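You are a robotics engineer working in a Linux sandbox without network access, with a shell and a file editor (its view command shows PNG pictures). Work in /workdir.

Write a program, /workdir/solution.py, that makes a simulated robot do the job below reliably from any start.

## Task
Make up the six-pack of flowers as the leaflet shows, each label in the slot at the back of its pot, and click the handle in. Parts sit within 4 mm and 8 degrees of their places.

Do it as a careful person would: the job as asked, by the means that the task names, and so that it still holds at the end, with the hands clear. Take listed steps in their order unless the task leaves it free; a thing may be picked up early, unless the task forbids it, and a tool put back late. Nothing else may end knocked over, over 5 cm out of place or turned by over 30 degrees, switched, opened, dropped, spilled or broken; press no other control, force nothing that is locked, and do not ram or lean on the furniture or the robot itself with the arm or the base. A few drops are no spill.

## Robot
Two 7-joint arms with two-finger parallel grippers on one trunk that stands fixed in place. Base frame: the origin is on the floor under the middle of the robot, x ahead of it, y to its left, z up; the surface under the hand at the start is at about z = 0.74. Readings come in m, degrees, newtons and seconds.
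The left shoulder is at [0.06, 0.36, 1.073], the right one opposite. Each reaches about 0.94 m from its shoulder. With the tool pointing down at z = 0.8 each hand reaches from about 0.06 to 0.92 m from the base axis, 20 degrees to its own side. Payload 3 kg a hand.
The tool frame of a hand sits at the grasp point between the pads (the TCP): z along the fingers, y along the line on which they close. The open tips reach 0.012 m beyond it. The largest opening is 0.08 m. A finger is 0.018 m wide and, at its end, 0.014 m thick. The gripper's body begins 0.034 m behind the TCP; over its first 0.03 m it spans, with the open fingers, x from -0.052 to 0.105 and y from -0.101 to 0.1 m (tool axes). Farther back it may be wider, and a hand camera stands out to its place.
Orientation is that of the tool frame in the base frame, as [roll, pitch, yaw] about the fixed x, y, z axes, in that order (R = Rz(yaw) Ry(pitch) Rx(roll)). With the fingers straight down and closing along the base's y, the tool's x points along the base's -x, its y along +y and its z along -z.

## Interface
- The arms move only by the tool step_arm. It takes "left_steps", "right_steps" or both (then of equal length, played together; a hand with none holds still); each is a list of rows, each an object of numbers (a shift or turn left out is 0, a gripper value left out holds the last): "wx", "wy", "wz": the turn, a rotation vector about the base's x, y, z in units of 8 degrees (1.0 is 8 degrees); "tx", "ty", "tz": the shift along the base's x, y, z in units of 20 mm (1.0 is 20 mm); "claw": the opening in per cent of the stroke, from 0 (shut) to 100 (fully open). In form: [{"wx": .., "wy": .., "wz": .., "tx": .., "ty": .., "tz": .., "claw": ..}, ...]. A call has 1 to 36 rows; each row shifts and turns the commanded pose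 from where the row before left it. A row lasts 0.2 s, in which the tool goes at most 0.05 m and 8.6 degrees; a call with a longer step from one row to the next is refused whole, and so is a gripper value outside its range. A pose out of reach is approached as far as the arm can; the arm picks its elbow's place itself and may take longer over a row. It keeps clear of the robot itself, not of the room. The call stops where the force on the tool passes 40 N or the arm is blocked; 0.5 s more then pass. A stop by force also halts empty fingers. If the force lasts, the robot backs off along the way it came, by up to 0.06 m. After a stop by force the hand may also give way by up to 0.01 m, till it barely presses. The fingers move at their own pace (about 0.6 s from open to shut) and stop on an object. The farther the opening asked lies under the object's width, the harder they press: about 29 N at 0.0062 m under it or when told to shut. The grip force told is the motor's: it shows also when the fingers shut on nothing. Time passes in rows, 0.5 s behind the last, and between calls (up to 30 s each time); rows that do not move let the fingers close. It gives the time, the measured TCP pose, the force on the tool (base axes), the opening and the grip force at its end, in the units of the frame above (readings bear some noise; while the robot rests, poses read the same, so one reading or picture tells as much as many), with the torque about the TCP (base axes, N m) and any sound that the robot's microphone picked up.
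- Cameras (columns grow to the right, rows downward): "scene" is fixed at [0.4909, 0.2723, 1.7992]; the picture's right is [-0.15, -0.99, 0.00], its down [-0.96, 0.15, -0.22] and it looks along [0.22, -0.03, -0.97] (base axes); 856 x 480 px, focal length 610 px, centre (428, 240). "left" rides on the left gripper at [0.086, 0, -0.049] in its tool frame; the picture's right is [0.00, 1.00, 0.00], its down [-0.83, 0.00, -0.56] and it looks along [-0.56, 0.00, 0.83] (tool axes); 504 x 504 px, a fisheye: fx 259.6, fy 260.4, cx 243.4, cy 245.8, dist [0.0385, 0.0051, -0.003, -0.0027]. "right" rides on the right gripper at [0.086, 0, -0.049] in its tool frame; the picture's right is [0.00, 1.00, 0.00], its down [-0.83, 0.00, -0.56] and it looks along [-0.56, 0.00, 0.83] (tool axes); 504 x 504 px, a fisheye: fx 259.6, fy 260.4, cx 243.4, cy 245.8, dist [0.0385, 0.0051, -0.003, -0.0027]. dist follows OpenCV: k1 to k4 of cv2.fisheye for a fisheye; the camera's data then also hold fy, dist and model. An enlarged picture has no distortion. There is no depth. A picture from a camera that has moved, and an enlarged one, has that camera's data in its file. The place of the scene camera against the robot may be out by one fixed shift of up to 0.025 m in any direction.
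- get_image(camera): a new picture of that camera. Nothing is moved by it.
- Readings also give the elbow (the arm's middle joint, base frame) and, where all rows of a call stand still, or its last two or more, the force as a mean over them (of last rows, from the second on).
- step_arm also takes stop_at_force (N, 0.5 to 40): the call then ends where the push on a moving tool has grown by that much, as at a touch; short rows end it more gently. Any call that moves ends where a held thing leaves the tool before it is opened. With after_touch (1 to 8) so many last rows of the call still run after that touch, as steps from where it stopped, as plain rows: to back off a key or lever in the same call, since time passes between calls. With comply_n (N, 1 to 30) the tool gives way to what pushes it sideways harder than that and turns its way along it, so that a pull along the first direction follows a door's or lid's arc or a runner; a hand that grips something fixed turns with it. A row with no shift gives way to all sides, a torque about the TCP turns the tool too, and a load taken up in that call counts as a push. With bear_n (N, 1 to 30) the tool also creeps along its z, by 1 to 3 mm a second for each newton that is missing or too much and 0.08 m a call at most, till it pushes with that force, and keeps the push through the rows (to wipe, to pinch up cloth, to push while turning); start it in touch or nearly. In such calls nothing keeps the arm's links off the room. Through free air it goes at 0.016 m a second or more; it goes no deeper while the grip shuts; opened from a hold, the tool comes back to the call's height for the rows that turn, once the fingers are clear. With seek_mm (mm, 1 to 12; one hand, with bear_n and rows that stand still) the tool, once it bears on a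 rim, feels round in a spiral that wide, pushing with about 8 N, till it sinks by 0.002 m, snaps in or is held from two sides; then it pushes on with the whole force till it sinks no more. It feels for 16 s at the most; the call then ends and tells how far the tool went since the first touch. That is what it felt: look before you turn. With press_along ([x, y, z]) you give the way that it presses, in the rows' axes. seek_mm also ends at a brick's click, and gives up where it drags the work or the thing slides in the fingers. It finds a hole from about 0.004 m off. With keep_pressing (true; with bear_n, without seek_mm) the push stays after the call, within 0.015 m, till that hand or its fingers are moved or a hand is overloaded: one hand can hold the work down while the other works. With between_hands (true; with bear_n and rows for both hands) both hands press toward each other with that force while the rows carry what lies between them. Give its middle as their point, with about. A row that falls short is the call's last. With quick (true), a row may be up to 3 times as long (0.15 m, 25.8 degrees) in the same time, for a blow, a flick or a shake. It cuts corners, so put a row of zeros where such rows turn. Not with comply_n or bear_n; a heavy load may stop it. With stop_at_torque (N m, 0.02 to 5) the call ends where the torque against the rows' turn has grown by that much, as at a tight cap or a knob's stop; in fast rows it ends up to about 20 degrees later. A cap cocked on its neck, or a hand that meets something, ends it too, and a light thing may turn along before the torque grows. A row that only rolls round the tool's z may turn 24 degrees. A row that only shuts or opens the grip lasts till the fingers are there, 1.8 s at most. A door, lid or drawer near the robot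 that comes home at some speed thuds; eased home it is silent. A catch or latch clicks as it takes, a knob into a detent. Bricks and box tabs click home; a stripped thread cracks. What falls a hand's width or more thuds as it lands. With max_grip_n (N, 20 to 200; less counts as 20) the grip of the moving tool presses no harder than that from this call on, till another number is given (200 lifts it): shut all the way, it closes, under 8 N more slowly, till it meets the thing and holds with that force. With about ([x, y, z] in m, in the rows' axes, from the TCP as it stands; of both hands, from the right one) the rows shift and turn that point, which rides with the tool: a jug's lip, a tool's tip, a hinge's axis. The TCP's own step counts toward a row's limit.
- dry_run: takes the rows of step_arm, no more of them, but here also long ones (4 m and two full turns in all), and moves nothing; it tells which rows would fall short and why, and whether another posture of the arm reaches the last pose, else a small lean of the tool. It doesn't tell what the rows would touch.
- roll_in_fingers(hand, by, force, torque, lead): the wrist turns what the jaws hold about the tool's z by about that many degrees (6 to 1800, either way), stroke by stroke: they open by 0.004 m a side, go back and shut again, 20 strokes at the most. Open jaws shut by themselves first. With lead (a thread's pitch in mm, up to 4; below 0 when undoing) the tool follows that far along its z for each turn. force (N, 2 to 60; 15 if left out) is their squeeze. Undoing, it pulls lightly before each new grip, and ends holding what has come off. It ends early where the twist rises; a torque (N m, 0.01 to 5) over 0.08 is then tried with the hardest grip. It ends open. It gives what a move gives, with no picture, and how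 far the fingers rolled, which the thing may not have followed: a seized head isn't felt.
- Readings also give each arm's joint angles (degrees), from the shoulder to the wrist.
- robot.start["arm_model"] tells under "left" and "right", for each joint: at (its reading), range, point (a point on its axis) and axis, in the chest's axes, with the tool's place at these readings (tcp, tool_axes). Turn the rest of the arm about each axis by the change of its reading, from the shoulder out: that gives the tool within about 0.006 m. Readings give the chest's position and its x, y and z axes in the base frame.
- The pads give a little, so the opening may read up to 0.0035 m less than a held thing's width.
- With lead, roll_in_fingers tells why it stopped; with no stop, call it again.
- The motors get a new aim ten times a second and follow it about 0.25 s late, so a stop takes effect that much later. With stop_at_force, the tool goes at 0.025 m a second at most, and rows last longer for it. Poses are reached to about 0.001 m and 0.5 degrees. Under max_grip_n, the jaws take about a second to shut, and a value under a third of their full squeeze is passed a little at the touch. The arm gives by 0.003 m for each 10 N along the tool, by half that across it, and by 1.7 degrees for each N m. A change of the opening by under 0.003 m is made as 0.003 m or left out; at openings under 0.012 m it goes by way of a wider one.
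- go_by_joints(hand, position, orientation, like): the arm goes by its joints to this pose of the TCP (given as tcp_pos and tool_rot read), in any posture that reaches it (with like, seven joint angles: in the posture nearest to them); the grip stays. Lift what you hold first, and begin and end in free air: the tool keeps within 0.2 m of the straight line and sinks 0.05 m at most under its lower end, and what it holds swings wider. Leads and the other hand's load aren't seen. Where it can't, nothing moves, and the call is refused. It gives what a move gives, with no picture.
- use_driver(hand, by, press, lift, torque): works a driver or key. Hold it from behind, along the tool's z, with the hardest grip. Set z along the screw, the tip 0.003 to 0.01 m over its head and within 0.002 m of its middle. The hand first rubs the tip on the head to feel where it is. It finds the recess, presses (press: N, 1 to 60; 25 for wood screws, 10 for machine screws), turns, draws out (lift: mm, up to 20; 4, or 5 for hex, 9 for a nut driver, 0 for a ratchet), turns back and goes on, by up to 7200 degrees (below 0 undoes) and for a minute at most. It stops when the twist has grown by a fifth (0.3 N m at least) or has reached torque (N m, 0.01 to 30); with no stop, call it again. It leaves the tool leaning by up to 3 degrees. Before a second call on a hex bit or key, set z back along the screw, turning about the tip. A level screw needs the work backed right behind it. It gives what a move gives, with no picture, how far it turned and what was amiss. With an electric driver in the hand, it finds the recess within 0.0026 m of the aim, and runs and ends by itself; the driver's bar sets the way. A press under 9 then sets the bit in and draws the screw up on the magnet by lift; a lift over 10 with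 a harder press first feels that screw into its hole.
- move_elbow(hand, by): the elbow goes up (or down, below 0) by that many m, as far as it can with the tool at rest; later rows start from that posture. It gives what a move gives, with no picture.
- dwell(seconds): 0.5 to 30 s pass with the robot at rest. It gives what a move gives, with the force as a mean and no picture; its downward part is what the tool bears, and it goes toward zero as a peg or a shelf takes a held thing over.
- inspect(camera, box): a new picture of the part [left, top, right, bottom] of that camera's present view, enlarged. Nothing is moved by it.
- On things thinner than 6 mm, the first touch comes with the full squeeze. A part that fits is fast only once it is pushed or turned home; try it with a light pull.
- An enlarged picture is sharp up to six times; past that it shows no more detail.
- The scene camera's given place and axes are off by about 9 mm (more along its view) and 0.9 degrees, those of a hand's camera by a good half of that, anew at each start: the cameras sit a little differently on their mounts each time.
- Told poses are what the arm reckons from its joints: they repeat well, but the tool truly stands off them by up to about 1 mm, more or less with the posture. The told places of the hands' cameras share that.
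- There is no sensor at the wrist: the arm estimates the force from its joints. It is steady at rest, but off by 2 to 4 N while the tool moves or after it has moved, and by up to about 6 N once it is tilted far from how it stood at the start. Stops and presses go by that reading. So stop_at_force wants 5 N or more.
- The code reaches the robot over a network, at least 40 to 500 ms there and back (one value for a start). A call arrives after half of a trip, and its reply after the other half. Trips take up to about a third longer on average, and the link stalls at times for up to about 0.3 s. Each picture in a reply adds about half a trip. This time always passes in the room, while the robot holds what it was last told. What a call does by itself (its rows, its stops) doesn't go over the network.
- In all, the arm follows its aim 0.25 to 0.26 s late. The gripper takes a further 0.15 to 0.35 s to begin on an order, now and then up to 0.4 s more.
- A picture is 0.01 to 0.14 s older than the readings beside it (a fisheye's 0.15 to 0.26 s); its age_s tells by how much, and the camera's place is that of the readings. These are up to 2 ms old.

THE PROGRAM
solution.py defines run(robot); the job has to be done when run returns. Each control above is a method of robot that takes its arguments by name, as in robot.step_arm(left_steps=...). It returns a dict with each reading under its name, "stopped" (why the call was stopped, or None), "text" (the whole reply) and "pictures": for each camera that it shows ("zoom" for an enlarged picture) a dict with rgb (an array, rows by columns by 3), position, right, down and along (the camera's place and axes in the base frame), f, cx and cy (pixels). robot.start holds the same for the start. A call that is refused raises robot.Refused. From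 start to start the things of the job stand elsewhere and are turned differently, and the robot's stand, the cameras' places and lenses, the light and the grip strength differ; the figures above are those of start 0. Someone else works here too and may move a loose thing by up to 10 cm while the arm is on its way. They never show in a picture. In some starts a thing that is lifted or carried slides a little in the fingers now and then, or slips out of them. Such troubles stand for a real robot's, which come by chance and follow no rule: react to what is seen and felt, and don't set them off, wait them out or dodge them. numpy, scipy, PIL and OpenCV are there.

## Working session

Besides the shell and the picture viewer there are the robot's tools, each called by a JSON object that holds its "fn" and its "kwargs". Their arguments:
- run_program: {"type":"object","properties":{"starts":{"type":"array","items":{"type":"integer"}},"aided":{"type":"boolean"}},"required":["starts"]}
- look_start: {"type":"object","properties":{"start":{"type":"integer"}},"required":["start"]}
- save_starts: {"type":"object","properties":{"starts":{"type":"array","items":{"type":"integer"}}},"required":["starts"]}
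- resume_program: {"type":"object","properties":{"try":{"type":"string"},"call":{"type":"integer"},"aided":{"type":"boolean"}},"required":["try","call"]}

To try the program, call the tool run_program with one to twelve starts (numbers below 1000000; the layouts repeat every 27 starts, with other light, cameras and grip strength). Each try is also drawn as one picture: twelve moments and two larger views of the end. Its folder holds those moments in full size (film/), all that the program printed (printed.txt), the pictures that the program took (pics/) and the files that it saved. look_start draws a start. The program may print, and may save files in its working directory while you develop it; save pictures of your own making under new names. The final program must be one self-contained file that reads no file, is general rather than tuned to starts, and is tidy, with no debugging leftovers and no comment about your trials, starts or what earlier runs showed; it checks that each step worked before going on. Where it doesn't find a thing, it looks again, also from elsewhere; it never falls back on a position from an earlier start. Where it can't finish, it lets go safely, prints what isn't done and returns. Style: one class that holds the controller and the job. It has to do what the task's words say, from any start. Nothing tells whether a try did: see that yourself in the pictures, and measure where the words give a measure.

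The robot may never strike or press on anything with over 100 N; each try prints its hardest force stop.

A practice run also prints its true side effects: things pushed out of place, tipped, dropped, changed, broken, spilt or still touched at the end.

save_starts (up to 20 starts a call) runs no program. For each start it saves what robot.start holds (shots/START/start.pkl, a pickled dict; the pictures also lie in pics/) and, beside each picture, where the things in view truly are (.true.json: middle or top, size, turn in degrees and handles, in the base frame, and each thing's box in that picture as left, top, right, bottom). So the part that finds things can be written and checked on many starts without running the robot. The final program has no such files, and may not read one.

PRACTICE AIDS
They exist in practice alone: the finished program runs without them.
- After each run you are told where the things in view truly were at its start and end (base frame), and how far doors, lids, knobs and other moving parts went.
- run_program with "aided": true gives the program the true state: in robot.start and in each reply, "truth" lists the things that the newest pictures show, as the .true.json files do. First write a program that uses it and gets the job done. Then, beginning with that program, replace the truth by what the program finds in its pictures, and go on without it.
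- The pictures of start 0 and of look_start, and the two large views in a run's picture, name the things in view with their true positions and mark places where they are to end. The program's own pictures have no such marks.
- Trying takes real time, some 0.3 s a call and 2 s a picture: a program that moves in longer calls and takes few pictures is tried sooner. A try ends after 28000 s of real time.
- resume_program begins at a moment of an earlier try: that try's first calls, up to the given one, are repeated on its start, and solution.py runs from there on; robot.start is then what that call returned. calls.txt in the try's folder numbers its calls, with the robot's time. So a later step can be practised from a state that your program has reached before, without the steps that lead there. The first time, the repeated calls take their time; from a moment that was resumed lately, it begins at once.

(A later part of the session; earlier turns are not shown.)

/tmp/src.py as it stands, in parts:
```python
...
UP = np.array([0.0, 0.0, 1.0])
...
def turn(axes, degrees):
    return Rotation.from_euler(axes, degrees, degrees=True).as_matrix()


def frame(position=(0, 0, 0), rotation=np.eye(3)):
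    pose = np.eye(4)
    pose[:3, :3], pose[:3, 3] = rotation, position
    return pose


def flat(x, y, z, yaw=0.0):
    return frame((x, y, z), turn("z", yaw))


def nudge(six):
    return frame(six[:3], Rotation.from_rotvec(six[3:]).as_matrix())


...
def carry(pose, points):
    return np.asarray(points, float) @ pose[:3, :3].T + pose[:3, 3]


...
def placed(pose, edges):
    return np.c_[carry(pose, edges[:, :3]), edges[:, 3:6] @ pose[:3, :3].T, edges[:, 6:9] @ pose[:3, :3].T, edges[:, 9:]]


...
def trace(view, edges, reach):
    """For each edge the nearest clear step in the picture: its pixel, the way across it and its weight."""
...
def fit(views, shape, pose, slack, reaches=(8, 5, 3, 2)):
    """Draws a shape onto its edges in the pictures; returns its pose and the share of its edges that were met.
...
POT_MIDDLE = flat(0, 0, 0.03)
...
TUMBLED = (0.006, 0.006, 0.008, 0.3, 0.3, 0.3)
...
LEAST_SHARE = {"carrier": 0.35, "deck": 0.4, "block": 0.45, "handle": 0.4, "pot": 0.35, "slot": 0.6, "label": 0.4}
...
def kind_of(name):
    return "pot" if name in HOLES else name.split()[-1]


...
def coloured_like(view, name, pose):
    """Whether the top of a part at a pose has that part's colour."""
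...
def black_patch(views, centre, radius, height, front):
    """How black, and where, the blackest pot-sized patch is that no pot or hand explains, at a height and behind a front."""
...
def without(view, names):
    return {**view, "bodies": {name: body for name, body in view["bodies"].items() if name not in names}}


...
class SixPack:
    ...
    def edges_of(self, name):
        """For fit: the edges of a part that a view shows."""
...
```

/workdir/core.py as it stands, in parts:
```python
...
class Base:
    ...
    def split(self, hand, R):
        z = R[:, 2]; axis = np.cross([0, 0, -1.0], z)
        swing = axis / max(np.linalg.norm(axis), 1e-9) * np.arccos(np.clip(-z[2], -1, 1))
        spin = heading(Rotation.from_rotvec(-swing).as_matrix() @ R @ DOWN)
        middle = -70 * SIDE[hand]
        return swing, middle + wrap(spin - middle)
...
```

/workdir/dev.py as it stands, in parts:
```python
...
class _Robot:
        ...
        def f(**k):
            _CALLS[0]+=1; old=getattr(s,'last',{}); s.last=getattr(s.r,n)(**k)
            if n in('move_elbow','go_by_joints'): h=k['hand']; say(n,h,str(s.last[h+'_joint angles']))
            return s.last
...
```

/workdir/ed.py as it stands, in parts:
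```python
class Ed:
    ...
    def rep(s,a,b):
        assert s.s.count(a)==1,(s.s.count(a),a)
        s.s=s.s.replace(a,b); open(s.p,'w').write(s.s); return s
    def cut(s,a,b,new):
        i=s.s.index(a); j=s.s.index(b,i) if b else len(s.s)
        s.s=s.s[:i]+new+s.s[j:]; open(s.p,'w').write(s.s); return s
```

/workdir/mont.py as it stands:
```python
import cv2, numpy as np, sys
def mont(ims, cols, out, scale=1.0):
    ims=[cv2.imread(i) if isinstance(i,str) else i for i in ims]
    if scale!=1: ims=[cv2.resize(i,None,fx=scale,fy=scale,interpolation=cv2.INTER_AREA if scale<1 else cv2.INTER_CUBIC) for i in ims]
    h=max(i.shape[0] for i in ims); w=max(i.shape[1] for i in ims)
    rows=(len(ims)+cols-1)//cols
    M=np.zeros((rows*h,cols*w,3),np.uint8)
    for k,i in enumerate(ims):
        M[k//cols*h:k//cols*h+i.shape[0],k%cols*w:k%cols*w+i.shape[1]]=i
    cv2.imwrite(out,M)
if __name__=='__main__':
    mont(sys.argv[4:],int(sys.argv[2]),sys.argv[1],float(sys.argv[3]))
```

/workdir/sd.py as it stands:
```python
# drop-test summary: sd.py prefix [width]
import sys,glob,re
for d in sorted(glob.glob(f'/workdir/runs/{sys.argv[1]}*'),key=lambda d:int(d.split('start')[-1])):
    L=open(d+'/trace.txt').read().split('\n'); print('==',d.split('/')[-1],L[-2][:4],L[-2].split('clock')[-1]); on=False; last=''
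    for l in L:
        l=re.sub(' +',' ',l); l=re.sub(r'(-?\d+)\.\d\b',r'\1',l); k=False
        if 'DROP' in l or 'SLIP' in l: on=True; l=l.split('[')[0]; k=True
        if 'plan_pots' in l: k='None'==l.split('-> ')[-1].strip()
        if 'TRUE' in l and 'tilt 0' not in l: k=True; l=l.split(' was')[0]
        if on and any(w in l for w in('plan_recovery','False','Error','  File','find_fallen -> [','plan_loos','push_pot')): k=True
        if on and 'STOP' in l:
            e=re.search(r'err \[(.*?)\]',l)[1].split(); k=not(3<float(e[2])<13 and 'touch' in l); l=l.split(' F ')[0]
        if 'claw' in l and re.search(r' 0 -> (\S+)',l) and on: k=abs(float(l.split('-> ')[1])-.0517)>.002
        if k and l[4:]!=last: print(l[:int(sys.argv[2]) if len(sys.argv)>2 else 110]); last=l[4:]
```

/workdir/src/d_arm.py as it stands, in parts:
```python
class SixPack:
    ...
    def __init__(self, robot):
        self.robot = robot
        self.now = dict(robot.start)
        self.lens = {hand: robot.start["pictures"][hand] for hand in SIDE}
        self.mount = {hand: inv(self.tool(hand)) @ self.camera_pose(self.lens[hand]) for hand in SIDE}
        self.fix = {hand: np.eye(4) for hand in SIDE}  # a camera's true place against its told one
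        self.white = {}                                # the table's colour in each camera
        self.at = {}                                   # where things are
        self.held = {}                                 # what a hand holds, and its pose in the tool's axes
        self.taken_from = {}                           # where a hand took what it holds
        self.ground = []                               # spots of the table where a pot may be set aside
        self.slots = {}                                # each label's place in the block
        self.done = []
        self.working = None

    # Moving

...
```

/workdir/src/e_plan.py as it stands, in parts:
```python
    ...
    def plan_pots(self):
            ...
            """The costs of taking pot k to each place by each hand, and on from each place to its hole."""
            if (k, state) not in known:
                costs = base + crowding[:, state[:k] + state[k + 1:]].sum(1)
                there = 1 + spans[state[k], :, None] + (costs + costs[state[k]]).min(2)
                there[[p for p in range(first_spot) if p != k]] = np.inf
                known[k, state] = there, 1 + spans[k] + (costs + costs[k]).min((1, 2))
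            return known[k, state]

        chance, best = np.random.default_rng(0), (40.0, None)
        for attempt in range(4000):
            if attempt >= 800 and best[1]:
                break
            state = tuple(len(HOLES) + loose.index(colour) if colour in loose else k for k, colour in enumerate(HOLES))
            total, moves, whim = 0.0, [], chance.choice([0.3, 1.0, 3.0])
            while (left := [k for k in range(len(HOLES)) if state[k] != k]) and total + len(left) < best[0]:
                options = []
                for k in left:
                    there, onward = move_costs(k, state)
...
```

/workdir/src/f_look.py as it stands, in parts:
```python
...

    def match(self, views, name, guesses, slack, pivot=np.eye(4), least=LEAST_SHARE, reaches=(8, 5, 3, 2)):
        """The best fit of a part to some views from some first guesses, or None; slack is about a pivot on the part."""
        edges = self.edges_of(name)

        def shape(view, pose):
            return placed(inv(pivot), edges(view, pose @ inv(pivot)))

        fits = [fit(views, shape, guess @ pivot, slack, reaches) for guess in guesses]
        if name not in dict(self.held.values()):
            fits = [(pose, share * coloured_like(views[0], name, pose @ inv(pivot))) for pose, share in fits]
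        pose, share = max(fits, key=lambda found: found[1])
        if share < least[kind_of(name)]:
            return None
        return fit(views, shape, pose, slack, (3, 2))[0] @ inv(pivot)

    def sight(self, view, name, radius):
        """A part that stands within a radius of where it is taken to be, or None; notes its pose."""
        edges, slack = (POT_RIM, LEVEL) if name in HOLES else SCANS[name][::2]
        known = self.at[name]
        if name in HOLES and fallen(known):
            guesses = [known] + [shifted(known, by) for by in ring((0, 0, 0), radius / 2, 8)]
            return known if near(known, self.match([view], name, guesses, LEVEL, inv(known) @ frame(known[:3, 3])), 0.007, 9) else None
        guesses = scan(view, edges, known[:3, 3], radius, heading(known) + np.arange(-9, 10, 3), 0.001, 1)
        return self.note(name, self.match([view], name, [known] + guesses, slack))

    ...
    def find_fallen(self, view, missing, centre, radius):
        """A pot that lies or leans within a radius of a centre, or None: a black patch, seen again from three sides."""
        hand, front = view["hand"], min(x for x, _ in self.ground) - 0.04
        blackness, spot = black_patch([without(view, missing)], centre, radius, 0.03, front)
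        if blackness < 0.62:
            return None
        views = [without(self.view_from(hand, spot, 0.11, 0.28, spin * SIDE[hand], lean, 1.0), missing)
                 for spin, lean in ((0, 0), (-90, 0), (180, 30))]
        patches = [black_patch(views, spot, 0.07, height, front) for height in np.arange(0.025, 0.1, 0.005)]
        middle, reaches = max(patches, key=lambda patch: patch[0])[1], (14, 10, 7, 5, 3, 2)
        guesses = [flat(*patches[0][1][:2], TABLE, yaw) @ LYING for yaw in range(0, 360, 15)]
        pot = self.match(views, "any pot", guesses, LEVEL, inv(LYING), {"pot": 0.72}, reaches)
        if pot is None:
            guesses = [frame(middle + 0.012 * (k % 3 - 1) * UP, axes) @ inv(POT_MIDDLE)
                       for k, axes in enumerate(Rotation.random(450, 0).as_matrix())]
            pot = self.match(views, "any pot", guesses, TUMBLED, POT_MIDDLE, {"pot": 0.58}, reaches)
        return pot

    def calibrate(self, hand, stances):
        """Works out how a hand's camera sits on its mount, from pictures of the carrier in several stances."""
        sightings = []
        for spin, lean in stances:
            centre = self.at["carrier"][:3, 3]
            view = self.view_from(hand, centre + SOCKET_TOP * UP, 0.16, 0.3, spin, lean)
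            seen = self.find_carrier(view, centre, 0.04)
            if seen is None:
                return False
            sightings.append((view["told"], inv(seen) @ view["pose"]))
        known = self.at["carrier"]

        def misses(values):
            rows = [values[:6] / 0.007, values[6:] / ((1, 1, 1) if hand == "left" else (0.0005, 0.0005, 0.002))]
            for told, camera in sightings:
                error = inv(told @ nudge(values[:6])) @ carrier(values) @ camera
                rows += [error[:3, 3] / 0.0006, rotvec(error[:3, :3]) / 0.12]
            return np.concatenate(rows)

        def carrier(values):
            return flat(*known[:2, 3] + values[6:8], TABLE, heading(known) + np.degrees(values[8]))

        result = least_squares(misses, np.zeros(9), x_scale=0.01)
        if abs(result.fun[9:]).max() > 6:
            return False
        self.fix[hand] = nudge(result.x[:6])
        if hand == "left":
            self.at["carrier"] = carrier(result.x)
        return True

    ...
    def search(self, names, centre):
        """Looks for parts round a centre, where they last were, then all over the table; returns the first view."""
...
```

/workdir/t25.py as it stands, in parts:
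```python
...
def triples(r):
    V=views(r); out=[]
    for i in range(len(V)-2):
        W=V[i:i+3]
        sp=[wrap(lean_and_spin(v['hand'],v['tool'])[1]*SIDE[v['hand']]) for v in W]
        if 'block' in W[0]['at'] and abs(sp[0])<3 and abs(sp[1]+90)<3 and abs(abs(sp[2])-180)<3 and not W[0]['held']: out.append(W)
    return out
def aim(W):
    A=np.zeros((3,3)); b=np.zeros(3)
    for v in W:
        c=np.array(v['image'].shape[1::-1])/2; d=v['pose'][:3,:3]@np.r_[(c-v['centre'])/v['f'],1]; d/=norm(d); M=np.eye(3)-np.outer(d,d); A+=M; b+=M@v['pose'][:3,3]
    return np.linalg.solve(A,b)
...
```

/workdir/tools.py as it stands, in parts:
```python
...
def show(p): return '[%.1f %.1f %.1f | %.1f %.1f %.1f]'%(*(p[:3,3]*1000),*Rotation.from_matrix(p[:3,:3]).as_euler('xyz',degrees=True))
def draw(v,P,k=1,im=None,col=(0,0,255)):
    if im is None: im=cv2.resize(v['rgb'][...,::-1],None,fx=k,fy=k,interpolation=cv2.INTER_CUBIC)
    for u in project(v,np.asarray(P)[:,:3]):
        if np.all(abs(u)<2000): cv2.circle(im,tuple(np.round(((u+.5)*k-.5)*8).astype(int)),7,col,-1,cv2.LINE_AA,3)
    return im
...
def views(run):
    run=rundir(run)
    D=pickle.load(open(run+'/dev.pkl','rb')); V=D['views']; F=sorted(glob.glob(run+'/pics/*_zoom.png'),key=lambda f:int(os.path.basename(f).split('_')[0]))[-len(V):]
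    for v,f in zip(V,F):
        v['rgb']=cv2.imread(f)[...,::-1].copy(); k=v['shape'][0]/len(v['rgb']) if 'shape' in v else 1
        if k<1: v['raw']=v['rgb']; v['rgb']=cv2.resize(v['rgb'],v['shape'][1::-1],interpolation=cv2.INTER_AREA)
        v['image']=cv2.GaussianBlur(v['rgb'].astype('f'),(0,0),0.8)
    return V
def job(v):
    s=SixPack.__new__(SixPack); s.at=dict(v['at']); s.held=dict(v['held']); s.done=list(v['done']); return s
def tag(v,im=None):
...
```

```bash
cd /workdir && python3 sd.py 035 130; grep -n "SLIP" -A40 runs/035_start70/trace.txt | cut -c1-170 | sed 's/  */ /g' | tail -n 90
```

```text
== 035_start70 218   672.3
 71 SLIP 
172 TRUE orange flower [0.691, 0.214, 0.786] -20 tilt 42
218 Error RuntimeError('not found: orange')
== 035_start73 279   638.7
179 TRUE purple label [0.748, 0.146, 0.809] -16 tilt 1
195 TRUE yellow label [0.766, 0.214, 0.809] -16 tilt 2
210 TRUE red label [0.788, 0.283, 0.809] -16 tilt 1
225 TRUE pink label [0.678, 0.167, 0.809] -16 tilt 1
242 TRUE orange label [0.698, 0.234, 0.809] -17 tilt 1
257 TRUE white label [0.717, 0.305, 0.809] -16 tilt 2
== 035_start79 275   523
187 TRUE yellow label [0.833, 0.208, 0.809] 0 tilt 2
204 TRUE red label [0.833, 0.28, 0.809] 0 tilt 2
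223 TRUE pink label [0.759, 0.137, 0.809] -5 tilt 1
238 TRUE orange label [0.761, 0.21, 0.809] 0 tilt 2
75: 71 SLIP [760.6 10.4 883.4|179.8 -30.0 -4.2] 0.0403
76- 72 claw left 0.07 -> 0.0703
77- 72 > search (purple yellow red pink orange white)
78- 75 < search v26
79- 75 plan_pots -> ((purple left None) (yellow right [802.7 3.3 740.0|0.0 0.0 -12.0]) (yellow left None) (white right [832.7 -196.7 740.0|0.0 0.0 -16.9]) (red right [802
80- 75 > take_pot purple left None
81- 78 match v27 purple [770.2 3.5 740.1|0.0 -0.0 -15.2] 0.92
82- 78 match v27 purple slot [786.0 -0.8 791.0|0.0 -0.0 -15.1] 1.00
83- 80 match v28 purple [770.0 3.6 740.1|0.0 0.0 -15.1] 0.82
84- 82 claw left 0 -> 0.0518
85- 82 < take_pot True
86- 82 > put_pot purple left None
87- 84 HELD purple true-believed(tool) [ 0.2 -0.4 0.7] tilt 0 believed 0.1 w 0.0518
88- 84 match v29 purple [729.8 122.7 805.1|0.1 -0.2 -20.0] 0.73
89- 85 HELD purple true-believed(tool) [-0.4 -0.4 1. ] tilt 0 believed 0.2 w 0.0518
90- 85 match v30 carrier [719.6 203.5 740.0|0.0 0.0 -19.8] 0.98
91- 87 move left STOP [715.5 129.4 800.3|179.8 -30.1 -19.4] err [0.7 0.7 8.4] F [-3.1 1.3 -0.3] w 0.0518 2 (left hand): touch; the commanded pose now li
92- 88 claw left 0.058 -> 0.0578
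93- 90 TRUE purple flower [0.73, 0.124, 0.773] -20 tilt 0 was [0.73, 0.123, 0.832]
94- 90 match v31 purple [728.9 123.7 745.1|0.0 -0.0 -20.0] 0.91
95- 90 < put_pot True
96- 90 > take_pot yellow right [802.7 3.3 740.0|0.0 0.0 -12.0]
97- 93 match v32 yellow [751.9 -176.8 740.0|0.0 -0.0 11.0] 0.79
98- 93 match v32 yellow slot [768.0 -173.6 791.0|0.0 0.0 11.0] 1.00
99- 95 match v33 yellow [752.1 -177.1 740.0|-0.0 -0.0 11.0] 0.71
100- 97 claw right 0 -> 0.0515
101- 97 < take_pot True
102- 97 > put_pot yellow right [802.7 3.3 740.0|0.0 0.0 -12.0]
103- 99 HELD yellow true-believed(tool) [-0.6 -0.7 -0. ] tilt 0 believed 0.1 w 0.0515
104- 99 match v34 yellow [802.6 3.1 800.7|-0.1 -0.2 -11.6] 0.77
105-101 move right STOP [786.2 7.5 799.1|179.9 -25.0 -12.2] err [1.2 0.1 8.6] F [-0.4 -1.4 -1.1] w 0.0515 2 (right hand): touch; the commanded pose now l
106-102 claw right 0.058 -> 0.0578
107-104 TRUE yellow flower [0.803, 0.004, 0.768] -12 tilt 0 was [0.802, 0.004, 0.828]
108-104 match v35 yellow [803.3 3.5 740.1|0.0 0.0 -11.9] 0.82
109-104 < put_pot True
110-104 > take_pot yellow left None
111-107 match v36 yellow [802.9 3.7 740.1|0.0 -0.0 -12.0] 0.84
112-107 match v36 yellow slot [819.0 0.3 791.1|0.0 0.0 -12.1] 1.00
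113-109 match v37 yellow [802.6 3.8 740.0|0.0 -0.0 -11.7] 0.76
114-111 claw left 0 -> 0.0518
115-111 < take_pot True
--
178:168 SLIP [667.1 221.2 865.4|-179.9 -24.8 -19.9] 0.032
179-169 claw left 0.07 -> 0.0703
180-169 > search (pink orange white)
181-172 TRUE orange flower [0.691, 0.214, 0.786] -20 tilt 42 was [0.863, 0.164, 0.768]
182-172 find_fallen 0.2576 -> None
183-174 move_elbow left [-47.5, 16.7, 25.5, 115.2, -4.8, 40.8, -160.2]
184-182 find_fallen 0.2016 -> None
185-190 find_fallen 0.2016 -> None
186-198 find_fallen 0.2016 -> None
187-200 find_fallen 0.2016 -> None
188-203 find_fallen 0.2016 -> None
189-212 find_fallen 0.2016 -> None
190-215 find_fallen 0.2016 -> None
191-218 find_fallen 0.2016 -> None
192-218 Error RuntimeError('not found: orange')
193-218 end (deck purple yellow red) {left[2.5 -3.0 1.7|0.1 -0.1 0.2] right[3.8 0.5 -6.6|-0.2 0.0 0.2]} clock 672.3
```

View /workdir/runs/035_start70/film.png

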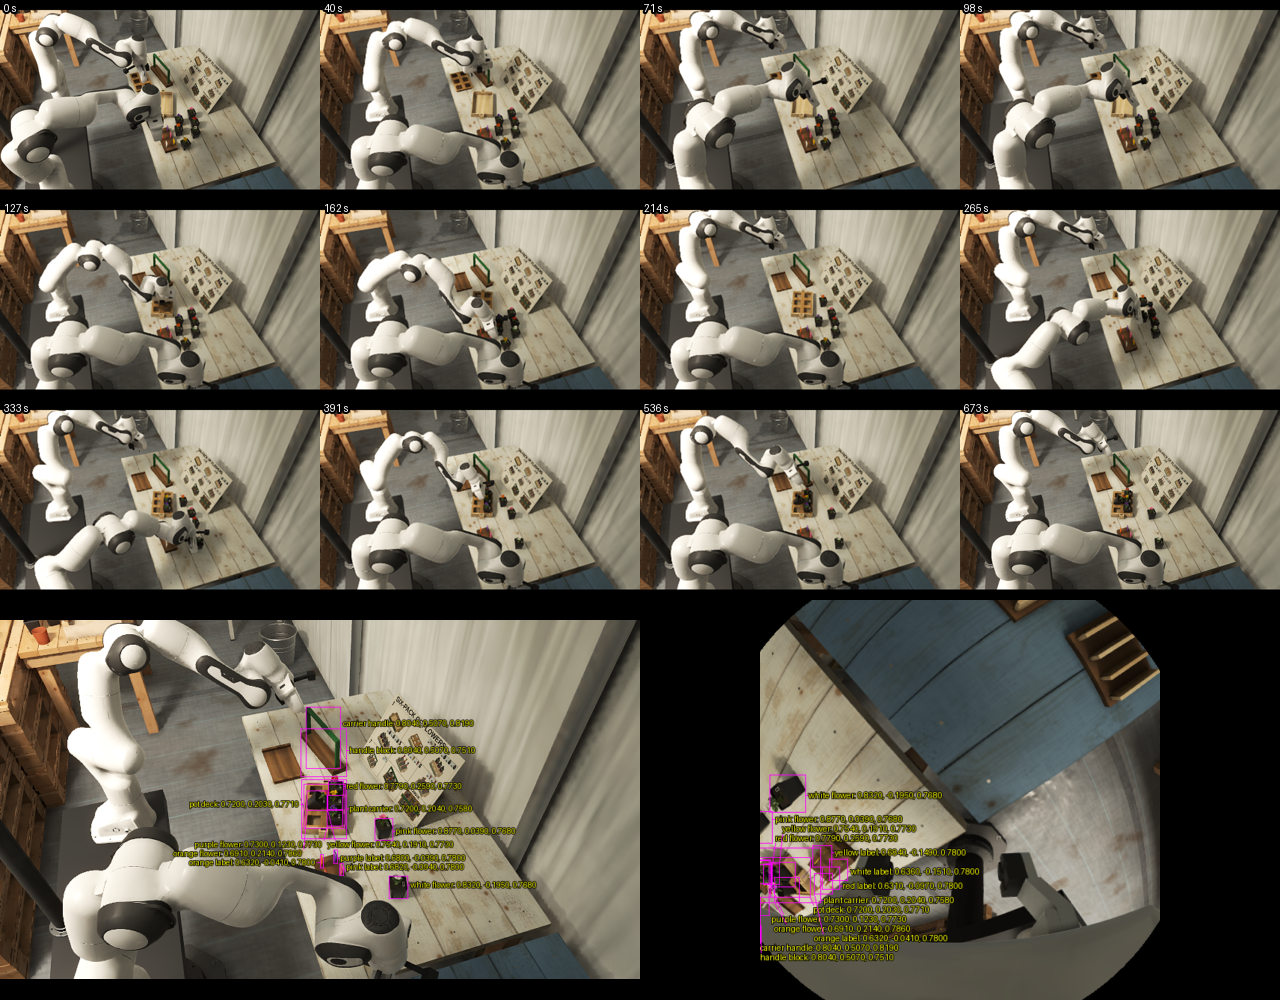

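```bash
cd /workdir && cat t12.py; python3 - <<'E'
from tools import *
V=views('035:70')
for v in V:
    if v['call']>=165: print(v['n'],v['call'],v['hand'],v['rgb'].shape,show(v['tool']))
E
```

```text
from tools import *
# usage: "run:start:v,v run:start:v" cols scale [truth name] : overlay match poses from the trace
import re
ims=[]
for spec in sys.argv[1].split():
  r,idx=spec.rsplit(':',1); V=views(r); tr=open(rundir(r)+'/trace.txt').read()
  for i in map(int,idx.split(',')):
    v=V[i]; im=draw(v,np.zeros((0,3))); s=job(v)
    for m in re.finditer(r'match v%d ([a-z ]+) \[(\S+) (\S+) (\S+)\|(\S+) (\S+) (\S+)\]'%i,tr):
        q=list(map(float,m.groups()[1:])); P=frame(np.array(q[:3])/1000,turn('xyz',q[3:]))
        im=draw(v,carry(P,s.edges_of(m[1])(v,P)[:,:3]),1,im,(0,0,255) if m[1]=='carrier' else (255,255,0))
    ims.append(tag(v,im))
    if len(sys.argv)>4:
        for t in v.get('truth') or []:
            if any(k in t['name'] for k in sys.argv[4].split(',')) and 'leaves' not in t['name']: print(r,i,t['name'],t['centre'],t.get('yaw',0)+90,t.get('tilt'))
mont(ims,int(sys.argv[2]),'v/a.png',float(sys.argv[3]))
55 165 left (335, 335, 3) [839.6 165.6 829.7 | -179.7 -24.9 -6.8]
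56 172 right (504, 504, 3) [783.6 19.5 1112.4 | -179.9 -29.8 -0.2]
57 176 left (504, 504, 3) [688.4 171.3 1013.7 | -170.9 -23.6 -22.0]
58 178 left (242, 242, 3) [620.1 220.8 953.2 | 179.6 0.2 -179.9]
59 180 left (239, 239, 3) [685.1 292.5 953.5 | -179.7 0.0 90.3]
60 182 left (241, 241, 3) [667.1 216.9 964.6 | -179.8 -30.0 -0.1]
61 184 left (504, 504, 3) [686.0 332.9 990.8 | 179.6 0.2 89.8]
62 186 left (239, 239, 3) [614.4 202.4 953.7 | -179.9 -0.1 -179.9]
63 188 left (239, 239, 3) [688.0 275.9 953.2 | -179.7 0.0 90.0]
64 190 left (239, 239, 3) [661.3 200.6 965.7 | 179.7 -30.1 0.4]
65 192 left (504, 504, 3) [701.1 205.3 1015.2 | -179.8 -30.1 -0.5]
66 194 left (242, 242, 3) [618.9 216.3 951.9 | 179.9 0.0 -179.8]
67 196 left (239, 239, 3) [682.7 289.9 954.0 | -179.8 -0.2 89.8]
68 198 left (242, 242, 3) [667.7 213.7 965.1 | 179.6 -29.8 0.4]
69 200 left (504, 504, 3) [716.9 98.8 1015.0 | 180.0 -29.7 0.0]
70 203 right (504, 504, 3) [717.4 -99.7 1013.6 | -179.8 -30.0 -0.5]
71 206 left (504, 504, 3) [720.6 298.5 1015.1 | -179.8 -30.1 -0.1]
72 208 left (242, 242, 3) [615.0 205.3 952.7 | 179.9 0.1 -179.8]
73 210 left (239, 239, 3) [680.3 278.7 953.2 | -179.8 -0.1 90.1]
74 212 left (241, 241, 3) [661.6 202.8 965.2 | -179.8 -29.8 -0.2]
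75 215 right (504, 504, 3) [717.0 -299.3 1013.2 | -179.8 -30.2 0.1]
76 218 left (504, 504, 3) [716.5 498.8 1014.6 | 180.0 -30.1 -0.1]
```

```bash
cd /workdir && cat > t31.py <<'E'
from tools import *
V=views('035:70'); ims=[]
for idx in ((58,59,60),(62,63,64)):
    W=[without(V[i],['orange']) for i in idx]; s=job(W[0])
    T=frame((.691,.214,.786),turn('z',-20)@turn('y',42))@flat(0,0,-.028)
    for g in (T,frame((.691,.214,.786),turn('z',-20)@turn('y',-42))@flat(0,0,-.028)):
        e=s.edges_of('any pot'); sh=lambda v,p: placed(inv(POT_MIDDLE),e(v,p@inv(POT_MIDDLE)))
        P,share=fit(W,sh,g@POT_MIDDLE,TUMBLED,(8,5,3,2)); P=P@inv(POT_MIDDLE); print(show(g),show(P),share)
        if g is T:
            for v in W: ims.append(draw(v,carry(P,e(v,P)[:,:3]),2))
    patches=[black_patch(W,carry(T,(0,0,.03)),0.07,h,.5) for h in np.arange(.025,.1,.005)]; print(max(patches,key=lambda p:p[0]))
mont(ims,3,'v/a.png',1)
E
python3 t31.py
```

```text
[673.4 220.4 765.2 | -0.0 42.0 -20.0] [672.1 219.9 765.3 | -0.6 42.0 -20.3] 0.6277026692215277
[708.6 207.6 765.2 | 0.0 -42.0 -20.0] [711.6 213.6 759.5 | 8.3 -41.3 -21.4] 0.30749357355249535
(np.float64(0.7945997626255814), array([0.685, 0.216, 0.775]))
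[673.4 220.4 765.2 | -0.0 42.0 -20.0] [672.6 220.5 765.4 | -0.2 41.8 -20.7] 0.6709593955013486
[708.6 207.6 765.2 | 0.0 -42.0 -20.0] [709.2 219.5 758.6 | 15.6 -36.3 -22.1] 0.2607068471741258
(np.float64(0.7825900209737766), array([0.685, 0.216, 0.78 ]))
```

View /workdir/v/a.png

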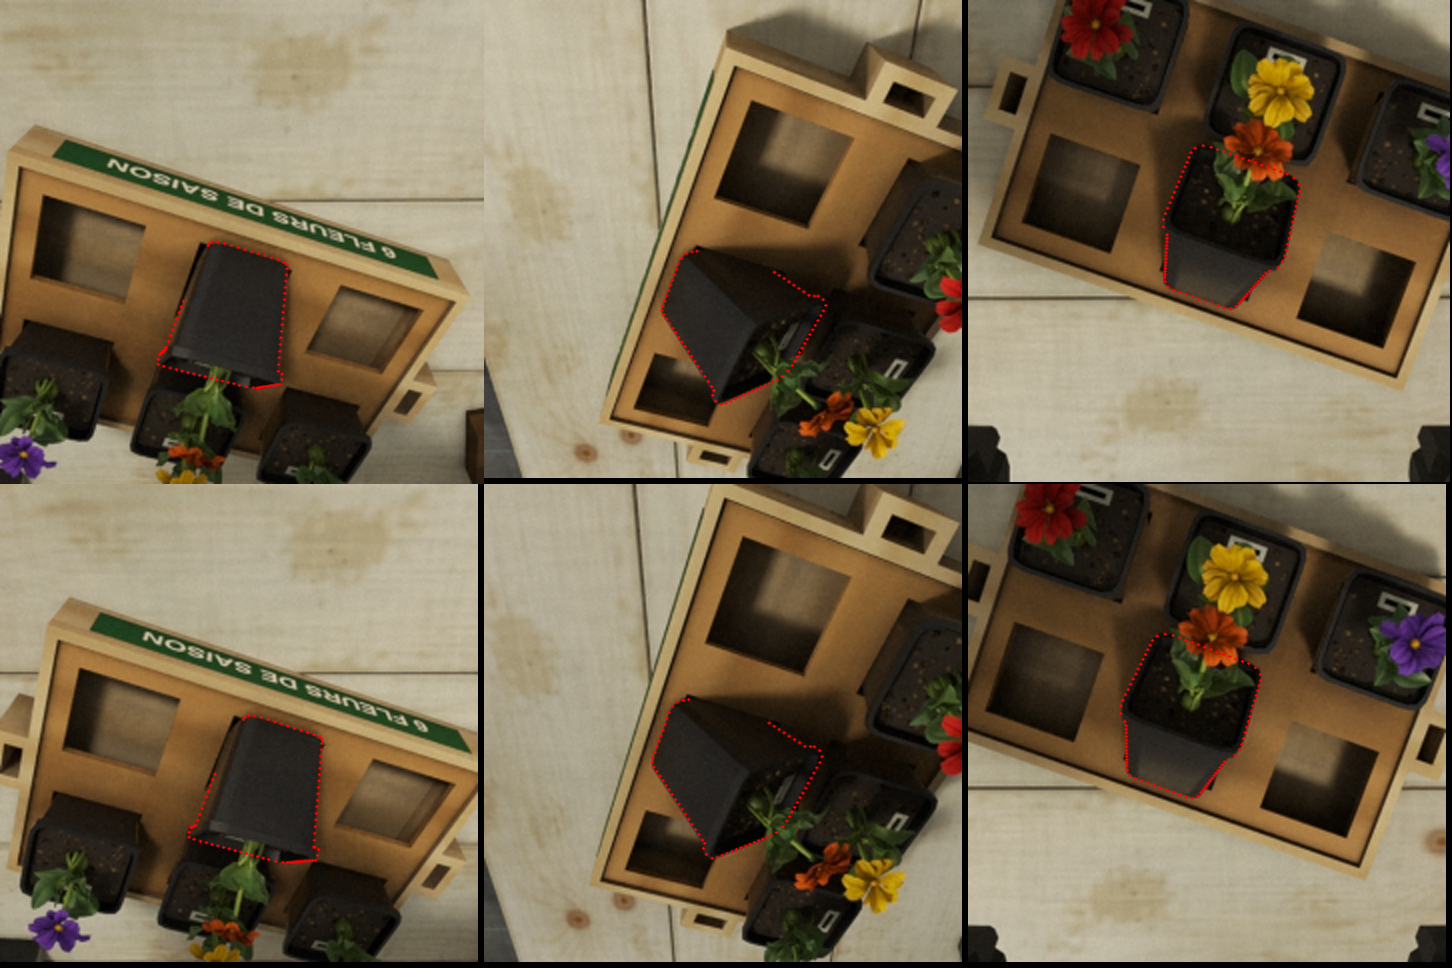

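```bash
cd /workdir && cat > t32.py <<'E'
from tools import *
V=views('035:70'); ims=[]
T=frame((.691,.214,.786),turn('z',-20)@turn('y',42))@flat(0,0,-.028)
for idx in ((58,59,60),(62,63,64)):
    W=[without(V[i],['orange']) for i in idx]; s=job(W[0])
    e=s.edges_of('any pot'); sh=lambda v,p: placed(inv(POT_MIDDLE),e(v,p@inv(POT_MIDDLE)))
    patches=[black_patch(W,carry(T,(0,0,.03)),0.07,h,.5) for h in np.arange(.025,.1,.005)]; middle=max(patches,key=lambda p:p[0])[1]
    t=time.time()
    guesses = [frame(middle + 0.012 * (k % 3 - 1) * UP, axes) for k, axes in enumerate(Rotation.random(450, 0).as_matrix())]
    F=sorted([fit(W,sh,g,TUMBLED,(14,10,7,5,3,2)) for g in guesses],key=lambda f:-f[1]); print(time.time()-t)
    for P,c in F[:8]:
        P2,c2=fit(W,sh,P,TUMBLED,(8,5,3,2))
        print(show(P),P[:3,2].round(2),round(c,2),'->',show(P2),round(c2,2))
print(show(T@POT_MIDDLE),T[:3,2])
E
python3 t32.py
```

```text
29.558384895324707
[684.1 218.5 779.4 | -173.6 11.7 178.4] [ 0.2  -0.12 -0.97] 0.49 -> [682.8 220.7 778.7 | -178.8 6.2 -176.6] 0.42
[686.2 214.7 781.4 | -0.6 -49.4 158.4] [ 0.7  -0.29  0.65] 0.49 -> [686.2 214.8 781.3 | -0.9 -48.9 158.3] 0.47
[689.4 219.6 772.9 | 129.4 -0.9 -109.8] [-0.73  0.25 -0.63] 0.49 -> [689.6 219.9 773.1 | 130.0 0.1 -109.9] 0.42
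[683.9 215.9 776.7 | 38.2 6.7 66.1] [ 0.6  -0.17  0.78] 0.45 -> [684.1 216.0 777.5 | 39.7 4.9 66.3] 0.4
[687.6 214.6 774.5 | -161.4 26.3 -177.8] [ 0.43 -0.3  -0.85] 0.45 -> [686.9 215.0 775.5 | -163.5 27.4 -180.0] 0.41
[691.5 210.5 772.7 | -99.6 33.4 -20.3] [ 0.26  0.96 -0.14] 0.45 -> [691.3 210.0 773.4 | -96.4 27.9 -21.6] 0.43
[680.5 208.9 766.1 | -133.6 8.3 -174.3] [ 0.17 -0.71 -0.68] 0.44 -> [679.6 209.4 762.9 | -138.2 8.1 -176.5] 0.47
[683.2 208.2 768.6 | 147.9 58.6 -114.5] [-0.18  0.88 -0.44] 0.44 -> [683.7 208.0 768.7 | 151.4 57.5 -111.1] 0.43
29.825769662857056
[688.8 213.7 788.9 | 2.1 -50.5 159.2] [ 0.73 -0.24  0.64] 0.52 -> [688.9 213.7 788.8 | 2.0 -50.5 159.3] 0.51
[688.8 213.7 788.9 | -50.6 -1.4 -109.3] [ 0.73 -0.24  0.63] 0.52 -> [688.9 213.7 788.9 | -50.5 -1.2 -109.1] 0.51
[687.7 215.9 766.9 | 124.1 -23.5 -104.2] [-0.86 -0.01 -0.51] 0.51 -> [687.6 215.9 767.0 | 125.5 -22.6 -104.2] 0.45
[684.7 215.5 777.3 | -0.7 41.8 -23.0] [ 0.62 -0.25  0.75] 0.5 -> [684.6 215.4 777.5 | -1.0 42.3 -22.7] 0.51
[688.8 213.6 789.3 | 2.4 -49.5 159.1] [ 0.72 -0.23  0.65] 0.49 -> [688.9 213.7 789.0 | 1.8 -50.1 159.6] 0.5
[686.5 214.7 781.0 | -2.3 48.7 -23.7] [ 0.7  -0.26  0.66] 0.49 -> [686.5 214.7 781.7 | -1.9 47.4 -23.1] 0.47
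[687.1 215.9 772.3 | -168.6 -4.4 -63.3] [ 0.21  0.02 -0.98] 0.47 -> [687.3 215.6 772.1 | -167.2 -4.2 -63.8] 0.43
[687.0 215.8 783.5 | 7.1 42.5 -11.6] [ 0.63 -0.26  0.73] 0.47 -> [686.9 215.8 783.5 | 7.0 42.5 -11.5] 0.47
[692.3 213.5 787.5 | -0.0 42.0 -20.0] [ 0.629 -0.229  0.743]
```

```bash
cd /workdir && cat t25.py ed.py; ls runs | tail -n 20
```

```text
from tools import *
def triples(r):
    V=views(r); out=[]
    for i in range(len(V)-2):
        W=V[i:i+3]
        sp=[wrap(lean_and_spin(v['hand'],v['tool'])[1]*SIDE[v['hand']]) for v in W]
        if 'block' in W[0]['at'] and abs(sp[0])<3 and abs(sp[1]+90)<3 and abs(abs(sp[2])-180)<3 and not W[0]['held']: out.append(W)
    return out
def aim(W):
    A=np.zeros((3,3)); b=np.zeros(3)
    for v in W:
        c=np.array(v['image'].shape[1::-1])/2; d=v['pose'][:3,:3]@np.r_[(c-v['centre'])/v['f'],1]; d/=norm(d); M=np.eye(3)-np.outer(d,d); A+=M; b+=M@v['pose'][:3,3]
    return np.linalg.solve(A,b)
if __name__=='__main__':
  for r,ns,name in (('034:0',(130,),'pink'),('034:1',(70,),'yellow')):
    for W in triples(r):
        if W[0]['n'] not in ns: continue
        s=job(W[0]); W=[without(v,[name]) for v in W]; spot=aim(W); print(r,W[0]['n'],spot)
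        P=[black_patch(W,spot,.07,h,.56) for h in np.arange(.025,.1,.005)]; print([(round(float(w),3)) for w,_ in P],max(P,key=lambda p:p[0]))
        c=max(P,key=lambda p:p[0])[1]; e=s.edges_of('any pot')
        def shape(view,pose): return placed(inv(POT_MIDDLE),e(view,pose@inv(POT_MIDDLE)))
        F=sorted([fit(W,shape,frame(c+.008*(k%3-1)*UP,R),TUMBLED) for k,R in enumerate(Rotation.random(300,0).as_matrix())],key=lambda f:-f[1])
        for p,sh in F[:4]: print(p[:3,3],p[:3,2],round(sh,2),[len(e(v,p@inv(POT_MIDDLE))) for v in W])
  V=views('034:3'); print([(v['n'],v['call'],v['hand'],aim([v,v|{'pose':frame((0,0,0))}]).round(1) is None) for v in V[44:48]])
  mont([cv2.resize(tag(v),(330,330)) for v in V[44:56]],4,'v/a.png',1)
  D=pickle.load(open(rundir('034:2')+'/dev.pkl','rb')); print({n:show(p) for n,p in D['state']['at'].items() if n in HOLES})
class Ed:
    def __init__(s,p): s.p='/workdir/'+p; s.s=open(s.p).read()
    def rep(s,a,b):
        assert s.s.count(a)==1,(s.s.count(a),a)
        s.s=s.s.replace(a,b); open(s.p,'w').write(s.s); return s
    def cut(s,a,b,new):
        i=s.s.index(a); j=s.s.index(b,i) if b else len(s.s)
        s.s=s.s[:i]+new+s.s[j:]; open(s.p,'w').write(s.s); return s
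030_start66
031_start66
032_start70
032_start71
032_start72
032_start73
032_start74
032_start75
032_start76
032_start77
032_start78
032_start79
033_start70
034_start0
034_start1
034_start2
034_start3
035_start70
035_start73
035_start79
```

```bash
cd /workdir && cat > t33.py <<'E'
from t25 import *
from multiprocessing import Pool
cv2.setNumThreads(1)
def case(a):
    r,n=a; W=[w for w in triples(r) if w[0]['n']==n][0]; spot=aim(W); s=job(W[0])
    T=[t for v in W for t in v.get('truth') or [] if t['name'].endswith('flower') and (t.get('tilt') or 0)>8 and norm(np.array(t['centre'])[:2]-spot[:2])<.05]
    if not T: return
    t=T[0]; name=t['name'].split()[0]; W=[without(v,[name]) for v in W]
    e=s.edges_of('any pot'); sh=lambda v,p: placed(inv(POT_MIDDLE),e(v,p@inv(POT_MIDDLE)))
    middle=max([black_patch(W,spot,0.07,h,.5) for h in np.arange(.025,.1,.005)],key=lambda p:p[0])[1]
    t0=time.time(); chance=np.random.default_rng(0); out=[]
    guesses=[frame(middle+0.012*(k%3-1)*UP,axes) for k,axes in enumerate(Rotation.random(240,0).as_matrix())]; best=[]
    for keep in (12,6,3,1):
        best=sorted(best+[fit(W,sh,g,TUMBLED,(14,10,7,5,3,2) if keep==12 else (8,5,3,2)) for g in guesses],key=lambda f:-f[1])[:keep]
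        guesses=[p@nudge(chance.normal(0,(.005,.005,.005,.12,.12,.12))) for p,_ in best for _ in range(120//keep)]
        P,c=best[0]; out.append('%.2f %.0fmm %.0f'%(c,1000*norm(carry(P,(0,0,-.002))-t['centre']),np.degrees(np.arccos(P[2,2]))))
    print(r,n,name,t['tilt'],' | '.join(out),round(time.time()-t0),flush=True)
if __name__=='__main__':
    C=[(r,W[0]['n']) for r in ('035:70','034:0','034:1','034:2','034:3') for W in triples(r)]
    print(len(C)); Pool(2).map(case,C,1)
E
OMP_NUM_THREADS=1 timeout 570 python3 t33.py
```

```text
59
035:70 58 orange 42 0.50 26mm 65 | 0.53 26mm 64 | 0.53 26mm 64 | 0.53 26mm 64 32
035:70 62 orange 42 0.52 4mm 51 | 0.68 1mm 42 | 0.68 1mm 42 | 0.68 1mm 42 32
035:70 66 orange 42 0.48 9mm 50 | 0.51 2mm 40 | 0.59 1mm 42 | 0.59 1mm 42 29
035:70 72 orange 42 0.49 9mm 49 | 0.66 1mm 42 | 0.67 1mm 42 | 0.67 2mm 42 30
034:0 21 purple 83 0.89 2mm 84 | 0.90 2mm 84 | 0.90 2mm 84 | 0.90 2mm 84 29
034:0 39 orange 83 0.86 1mm 84 | 0.86 1mm 83 | 0.86 1mm 83 | 0.86 1mm 83 30
034:0 49 orange 83 0.89 1mm 83 | 0.90 0mm 83 | 0.92 0mm 83 | 0.92 1mm 83 30
034:0 59 yellow 83 0.96 1mm 83 | 0.96 1mm 83 | 0.96 1mm 83 | 0.96 1mm 83 30
034:0 69 white 45 0.91 1mm 45 | 0.91 2mm 45 | 0.91 2mm 45 | 0.91 2mm 45 34
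034:0 80 red 83 0.98 1mm 84 | 0.98 1mm 84 | 0.98 1mm 84 | 0.98 1mm 84 33
034:0 130 pink 114 0.90 1mm 115 | 0.90 1mm 115 | 0.90 1mm 115 | 0.90 1mm 115 33
034:0 134 pink 114 0.90 1mm 115 | 0.92 1mm 116 | 0.92 1mm 116 | 0.92 1mm 116 33
034:0 138 pink 114 0.88 1mm 116 | 0.91 1mm 115 | 0.91 1mm 115 | 0.91 1mm 115 32
034:0 142 pink 114 0.89 1mm 115 | 0.90 1mm 115 | 0.90 1mm 115 | 0.90 1mm 114 31
034:0 146 pink 114 0.88 1mm 115 | 0.90 1mm 115 | 0.90 1mm 115 | 0.90 1mm 115 31
034:0 150 pink 114 0.92 1mm 115 | 0.92 1mm 115 | 0.92 1mm 115 | 0.92 1mm 115 31
034:1 27 purple 83 0.93 1mm 84 | 0.93 1mm 84 | 0.93 1mm 84 | 0.95 1mm 84 31
034:1 33 orange 83 0.80 2mm 85 | 0.81 2mm 85 | 0.83 2mm 85 | 0.83 2mm 85 31
034:1 36 purple 83 0.94 1mm 84 | 0.94 1mm 84 | 0.94 1mm 84 | 0.94 1mm 84 32
034:1 55 yellow 83 0.87 1mm 84 | 0.88 1mm 83 | 0.88 1mm 83 | 0.88 1mm 83 33
034:1 61 yellow 83 0.91 1mm 84 | 0.91 1mm 84 | 0.91 1mm 84 | 0.91 1mm 84 33
034:1 76 pink 83 0.79 1mm 83 | 0.81 1mm 83 | 0.81 1mm 83 | 0.81 1mm 83 33
034:1 95 pink 83 0.33 90mm 118 | 0.34 85mm 116 | 0.36 120mm 111 | 0.39 80mm 98 33
034:2 20 yellow 102 0.67 1mm 103 | 0.68 1mm 102 | 0.68 1mm 102 | 0.68 1mm 102 33
034:2 25 yellow 102 0.68 0mm 103 | 0.68 0mm 103 | 0.71 0mm 103 | 0.71 0mm 103 34
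034:2 29 yellow 102 0.66 1mm 103 | 0.66 1mm 103 | 0.66 1mm 103 | 0.66 1mm 103 34
034:2 33 yellow 102 0.60 1mm 101 | 0.63 1mm 102 | 0.64 1mm 102 | 0.65 1mm 103 34
034:3 23 yellow 83 0.67 1mm 83 | 0.79 1mm 83 | 0.79 1mm 83 | 0.79 1mm 83 33
034:3 29 yellow 83 0.68 1mm 83 | 0.80 1mm 83 | 0.80 1mm 83 | 0.80 1mm 83 33
034:3 41 yellow 83 0.78 1mm 83 | 0.92 1mm 83 | 0.92 1mm 83 | 0.92 1mm 83 33
034:3 44 yellow 83 0.92 2mm 83 | 0.92 2mm 83 | 0.93 2mm 83 | 0.93 2mm 83 33
034:3 47 yellow 83 0.75 1mm 82 | 0.90 2mm 82 | 0.90 2mm 82 | 0.91 2mm 82 33
```

```bash
cd /workdir && python3 - <<'E'
from ed import Ed
e=Ed('src/f_look.py')
e.cut('    def match(self','    def sight(','''    def fits(self, views, name, guesses, slack, pivot=np.eye(4), reaches=(8, 5, 3, 2)):
        """The fits of a part to some views from some first guesses, the best first; slack is about a pivot on the part."""
        edges, held, fits = self.edges_of(name), name in dict(self.held.values()), []

        def shape(view, pose):
            return placed(inv(pivot), edges(view, pose @ inv(pivot)))

        for guess in guesses:
            pose, share = fit(views, shape, guess @ pivot, slack, reaches)
            fits.append((pose @ inv(pivot), share * (held or coloured_like(views[0], name, pose @ inv(pivot)))))
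        return sorted(fits, key=lambda found: -found[1])

    def match(self, views, name, guesses, slack, pivot=np.eye(4), least=LEAST_SHARE, reaches=(8, 5, 3, 2)):
        """The pose of a part's best fit, or None if too few of its edges are met."""
        pose, share = self.fits(views, name, guesses, slack, pivot, reaches)[0]
        return self.fits(views, name, [pose], slack, pivot, (3, 2))[0][0] if share >= least[kind_of(name)] else None

''')
e.cut('''        if pot is None:
            guesses = [frame(middle''','    def calibrate','''        if pot is not None:
            return pot
        guesses = [frame(middle + 0.012 * (k % 3 - 1) * UP, axes) @ inv(POT_MIDDLE)
                   for k, axes in enumerate(Rotation.random(300, self.chance).as_matrix())]
        best = self.fits(views, "any pot", guesses, TUMBLED, POT_MIDDLE, reaches)
        for keep in (15, 6):
            guesses = [pose @ POT_MIDDLE @ nudge(self.chance.normal(0, (0.005,) * 3 + (0.12,) * 3)) @ inv(POT_MIDDLE)
                       for pose, _ in best[:keep] for _ in range(120 // keep)]
            best = self.fits(views, "any pot", guesses + [pose for pose, _ in best[:keep]], TUMBLED, POT_MIDDLE)
        return best[0][0] if best[0][1] >= 0.58 else None

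''')
Ed('src/d_arm.py').rep("        self.working = None\n","        self.working = None\n        self.chance = np.random.default_rng(0)\n")
Ed('src/e_plan.py').rep("        chance, best = np.random.default_rng(0), (40.0, None)\n","        chance, best = self.chance, (40.0, None)\n")
Ed('tools.py').rep("s.done=list(v['done']); return s","s.done=list(v['done']); s.chance=np.random.default_rng(0); return s")
E
grep -l SLIP runs/*/trace.txt | while read f; do echo $f $(grep -c SLIP $f) $(grep SLIP $f | awk '{print $NF}'); done; grep -h "left the tool" runs/*/trace.txt | cut -c1-200 | sort | uniq -c | head
python3 - <<'E'
import glob,re,collections
for f in sorted(glob.glob('/workdir/runs/0[23]*/trace.txt')):
    out=[]
    for l in open(f):
        if 'HELD' in l:
            m=re.search(r'HELD (.*?) true-believed\(tool\) \[(.*?)\] tilt (\S+) believed (\S+)',l)
            if not m: continue
            e=list(map(float,m[2].split())); dt=abs(float(m[3].replace('None','0'))-float(m[4]))
            if max(map(abs,e))>3 or dt>3.5: out.append((m[1],e,round(dt)))
    if out: print(f.split('/')[3],out[:3],len(out))
E
```

```text
runs/029_start66/trace.txt 1 0.0418
runs/030_start66/trace.txt 1 0.0426
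runs/031_start66/trace.txt 1 0.0371
runs/032_start70/trace.txt 4 0.0317 0.0317 0.032 0.032
runs/032_start73/trace.txt 1 0.0334
runs/032_start79/trace.txt 1 0.0382
runs/033_start70/trace.txt 1 0
runs/034_start1/trace.txt 1 0.027
runs/035_start70/trace.txt 2 0.0403 0.032
      1   2 TEXT stopped in row 8 (left hand): the held thing left the tool; the commanded pose is now the measured one
      1   5 TEXT stopped in row 4 (left hand): the held thing left the tool; the commanded pose is now the measured one
      1   5 move left STOP [832.7 30.7 834.6|179.9 -29.7 -8.9] err [-0.8 -0.2 -0.5] F [-0.6 -0.3 -0.1] w 0.0423 4 (left hand): the held thing left the tool; the commanded p
      2   7  TEXT stopped in row 9 (left hand): the held thing left the tool; the commanded pose is now the measured one
      1   9 TEXT stopped in row 4 (left hand): the held thing left the tool; the commanded pose is now the measured one
      1   9 move left STOP [838.6 29.3 839.7|-179.9 -49.9 -8.5] err [-0.1 -0.3 -0.1] F [ 1.2 -0.4  0.6] w 0.0438 4 (left hand): the held thing left the tool; the commanded p
      1  31  TEXT stopped in row 6 (left hand): the held thing left the tool; the commanded pose is now the measured one
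      1  31  move left STOP [636.5 460.2 860.4|179.9 -18.1 85.8] err [-73.7 236.7  14.8] F [-0.3 -0.3  0.6] w 0 6 (left hand): the held thing left the tool; the commanded p
      1  62  TEXT stopped in row 15 (left hand): the held thing left the tool; the commanded pose is now the measured one
      1  67  TEXT stopped in row 7 (left hand): the held thing left the tool; the commanded pose is now the measured one
023_start61 [('handle', [1.8, 0.1, -4.3], 2), ('handle', [1.8, 0.1, -4.3], 2), ('handle', [2.2, -0.9, -5.0], 2)] 36
023_start62 [('purple', [0.7, 0.5, 2.1], 4)] 1
023_start67 [('deck', [-2.9, -0.0, 7.1], 1)] 1
023_start69 [('deck', [5.0, -14.2, 104.5], 0)] 1
032_start78 [('purple', [-3.5, 1.2, 1.1], 4), ('red', [-3.2, 0.0, 1.3], 4), ('handle', [-1.3, -5.3, -2.1], 4)] 5
032_start79 [('deck', [-2.1, 0.1, 5.3], 2), ('deck', [-2.9, 0.1, 4.5], 3)] 2
034_start0 [('yellow', [-2.2, -0.9, -0.9], 5), ('red', [-2.7, -1.5, -4.1], 2)] 2
034_start1 [('purple', [-50.6, 83.1, 40.8], 83), ('orange', [-65.0, -118.7, 11.6], 0), ('yellow', [-96.4, -604.4, -63.8], 0)] 3
035_start73 [('pink', [-1.6, 0.1, 1.0], 4)] 1
```

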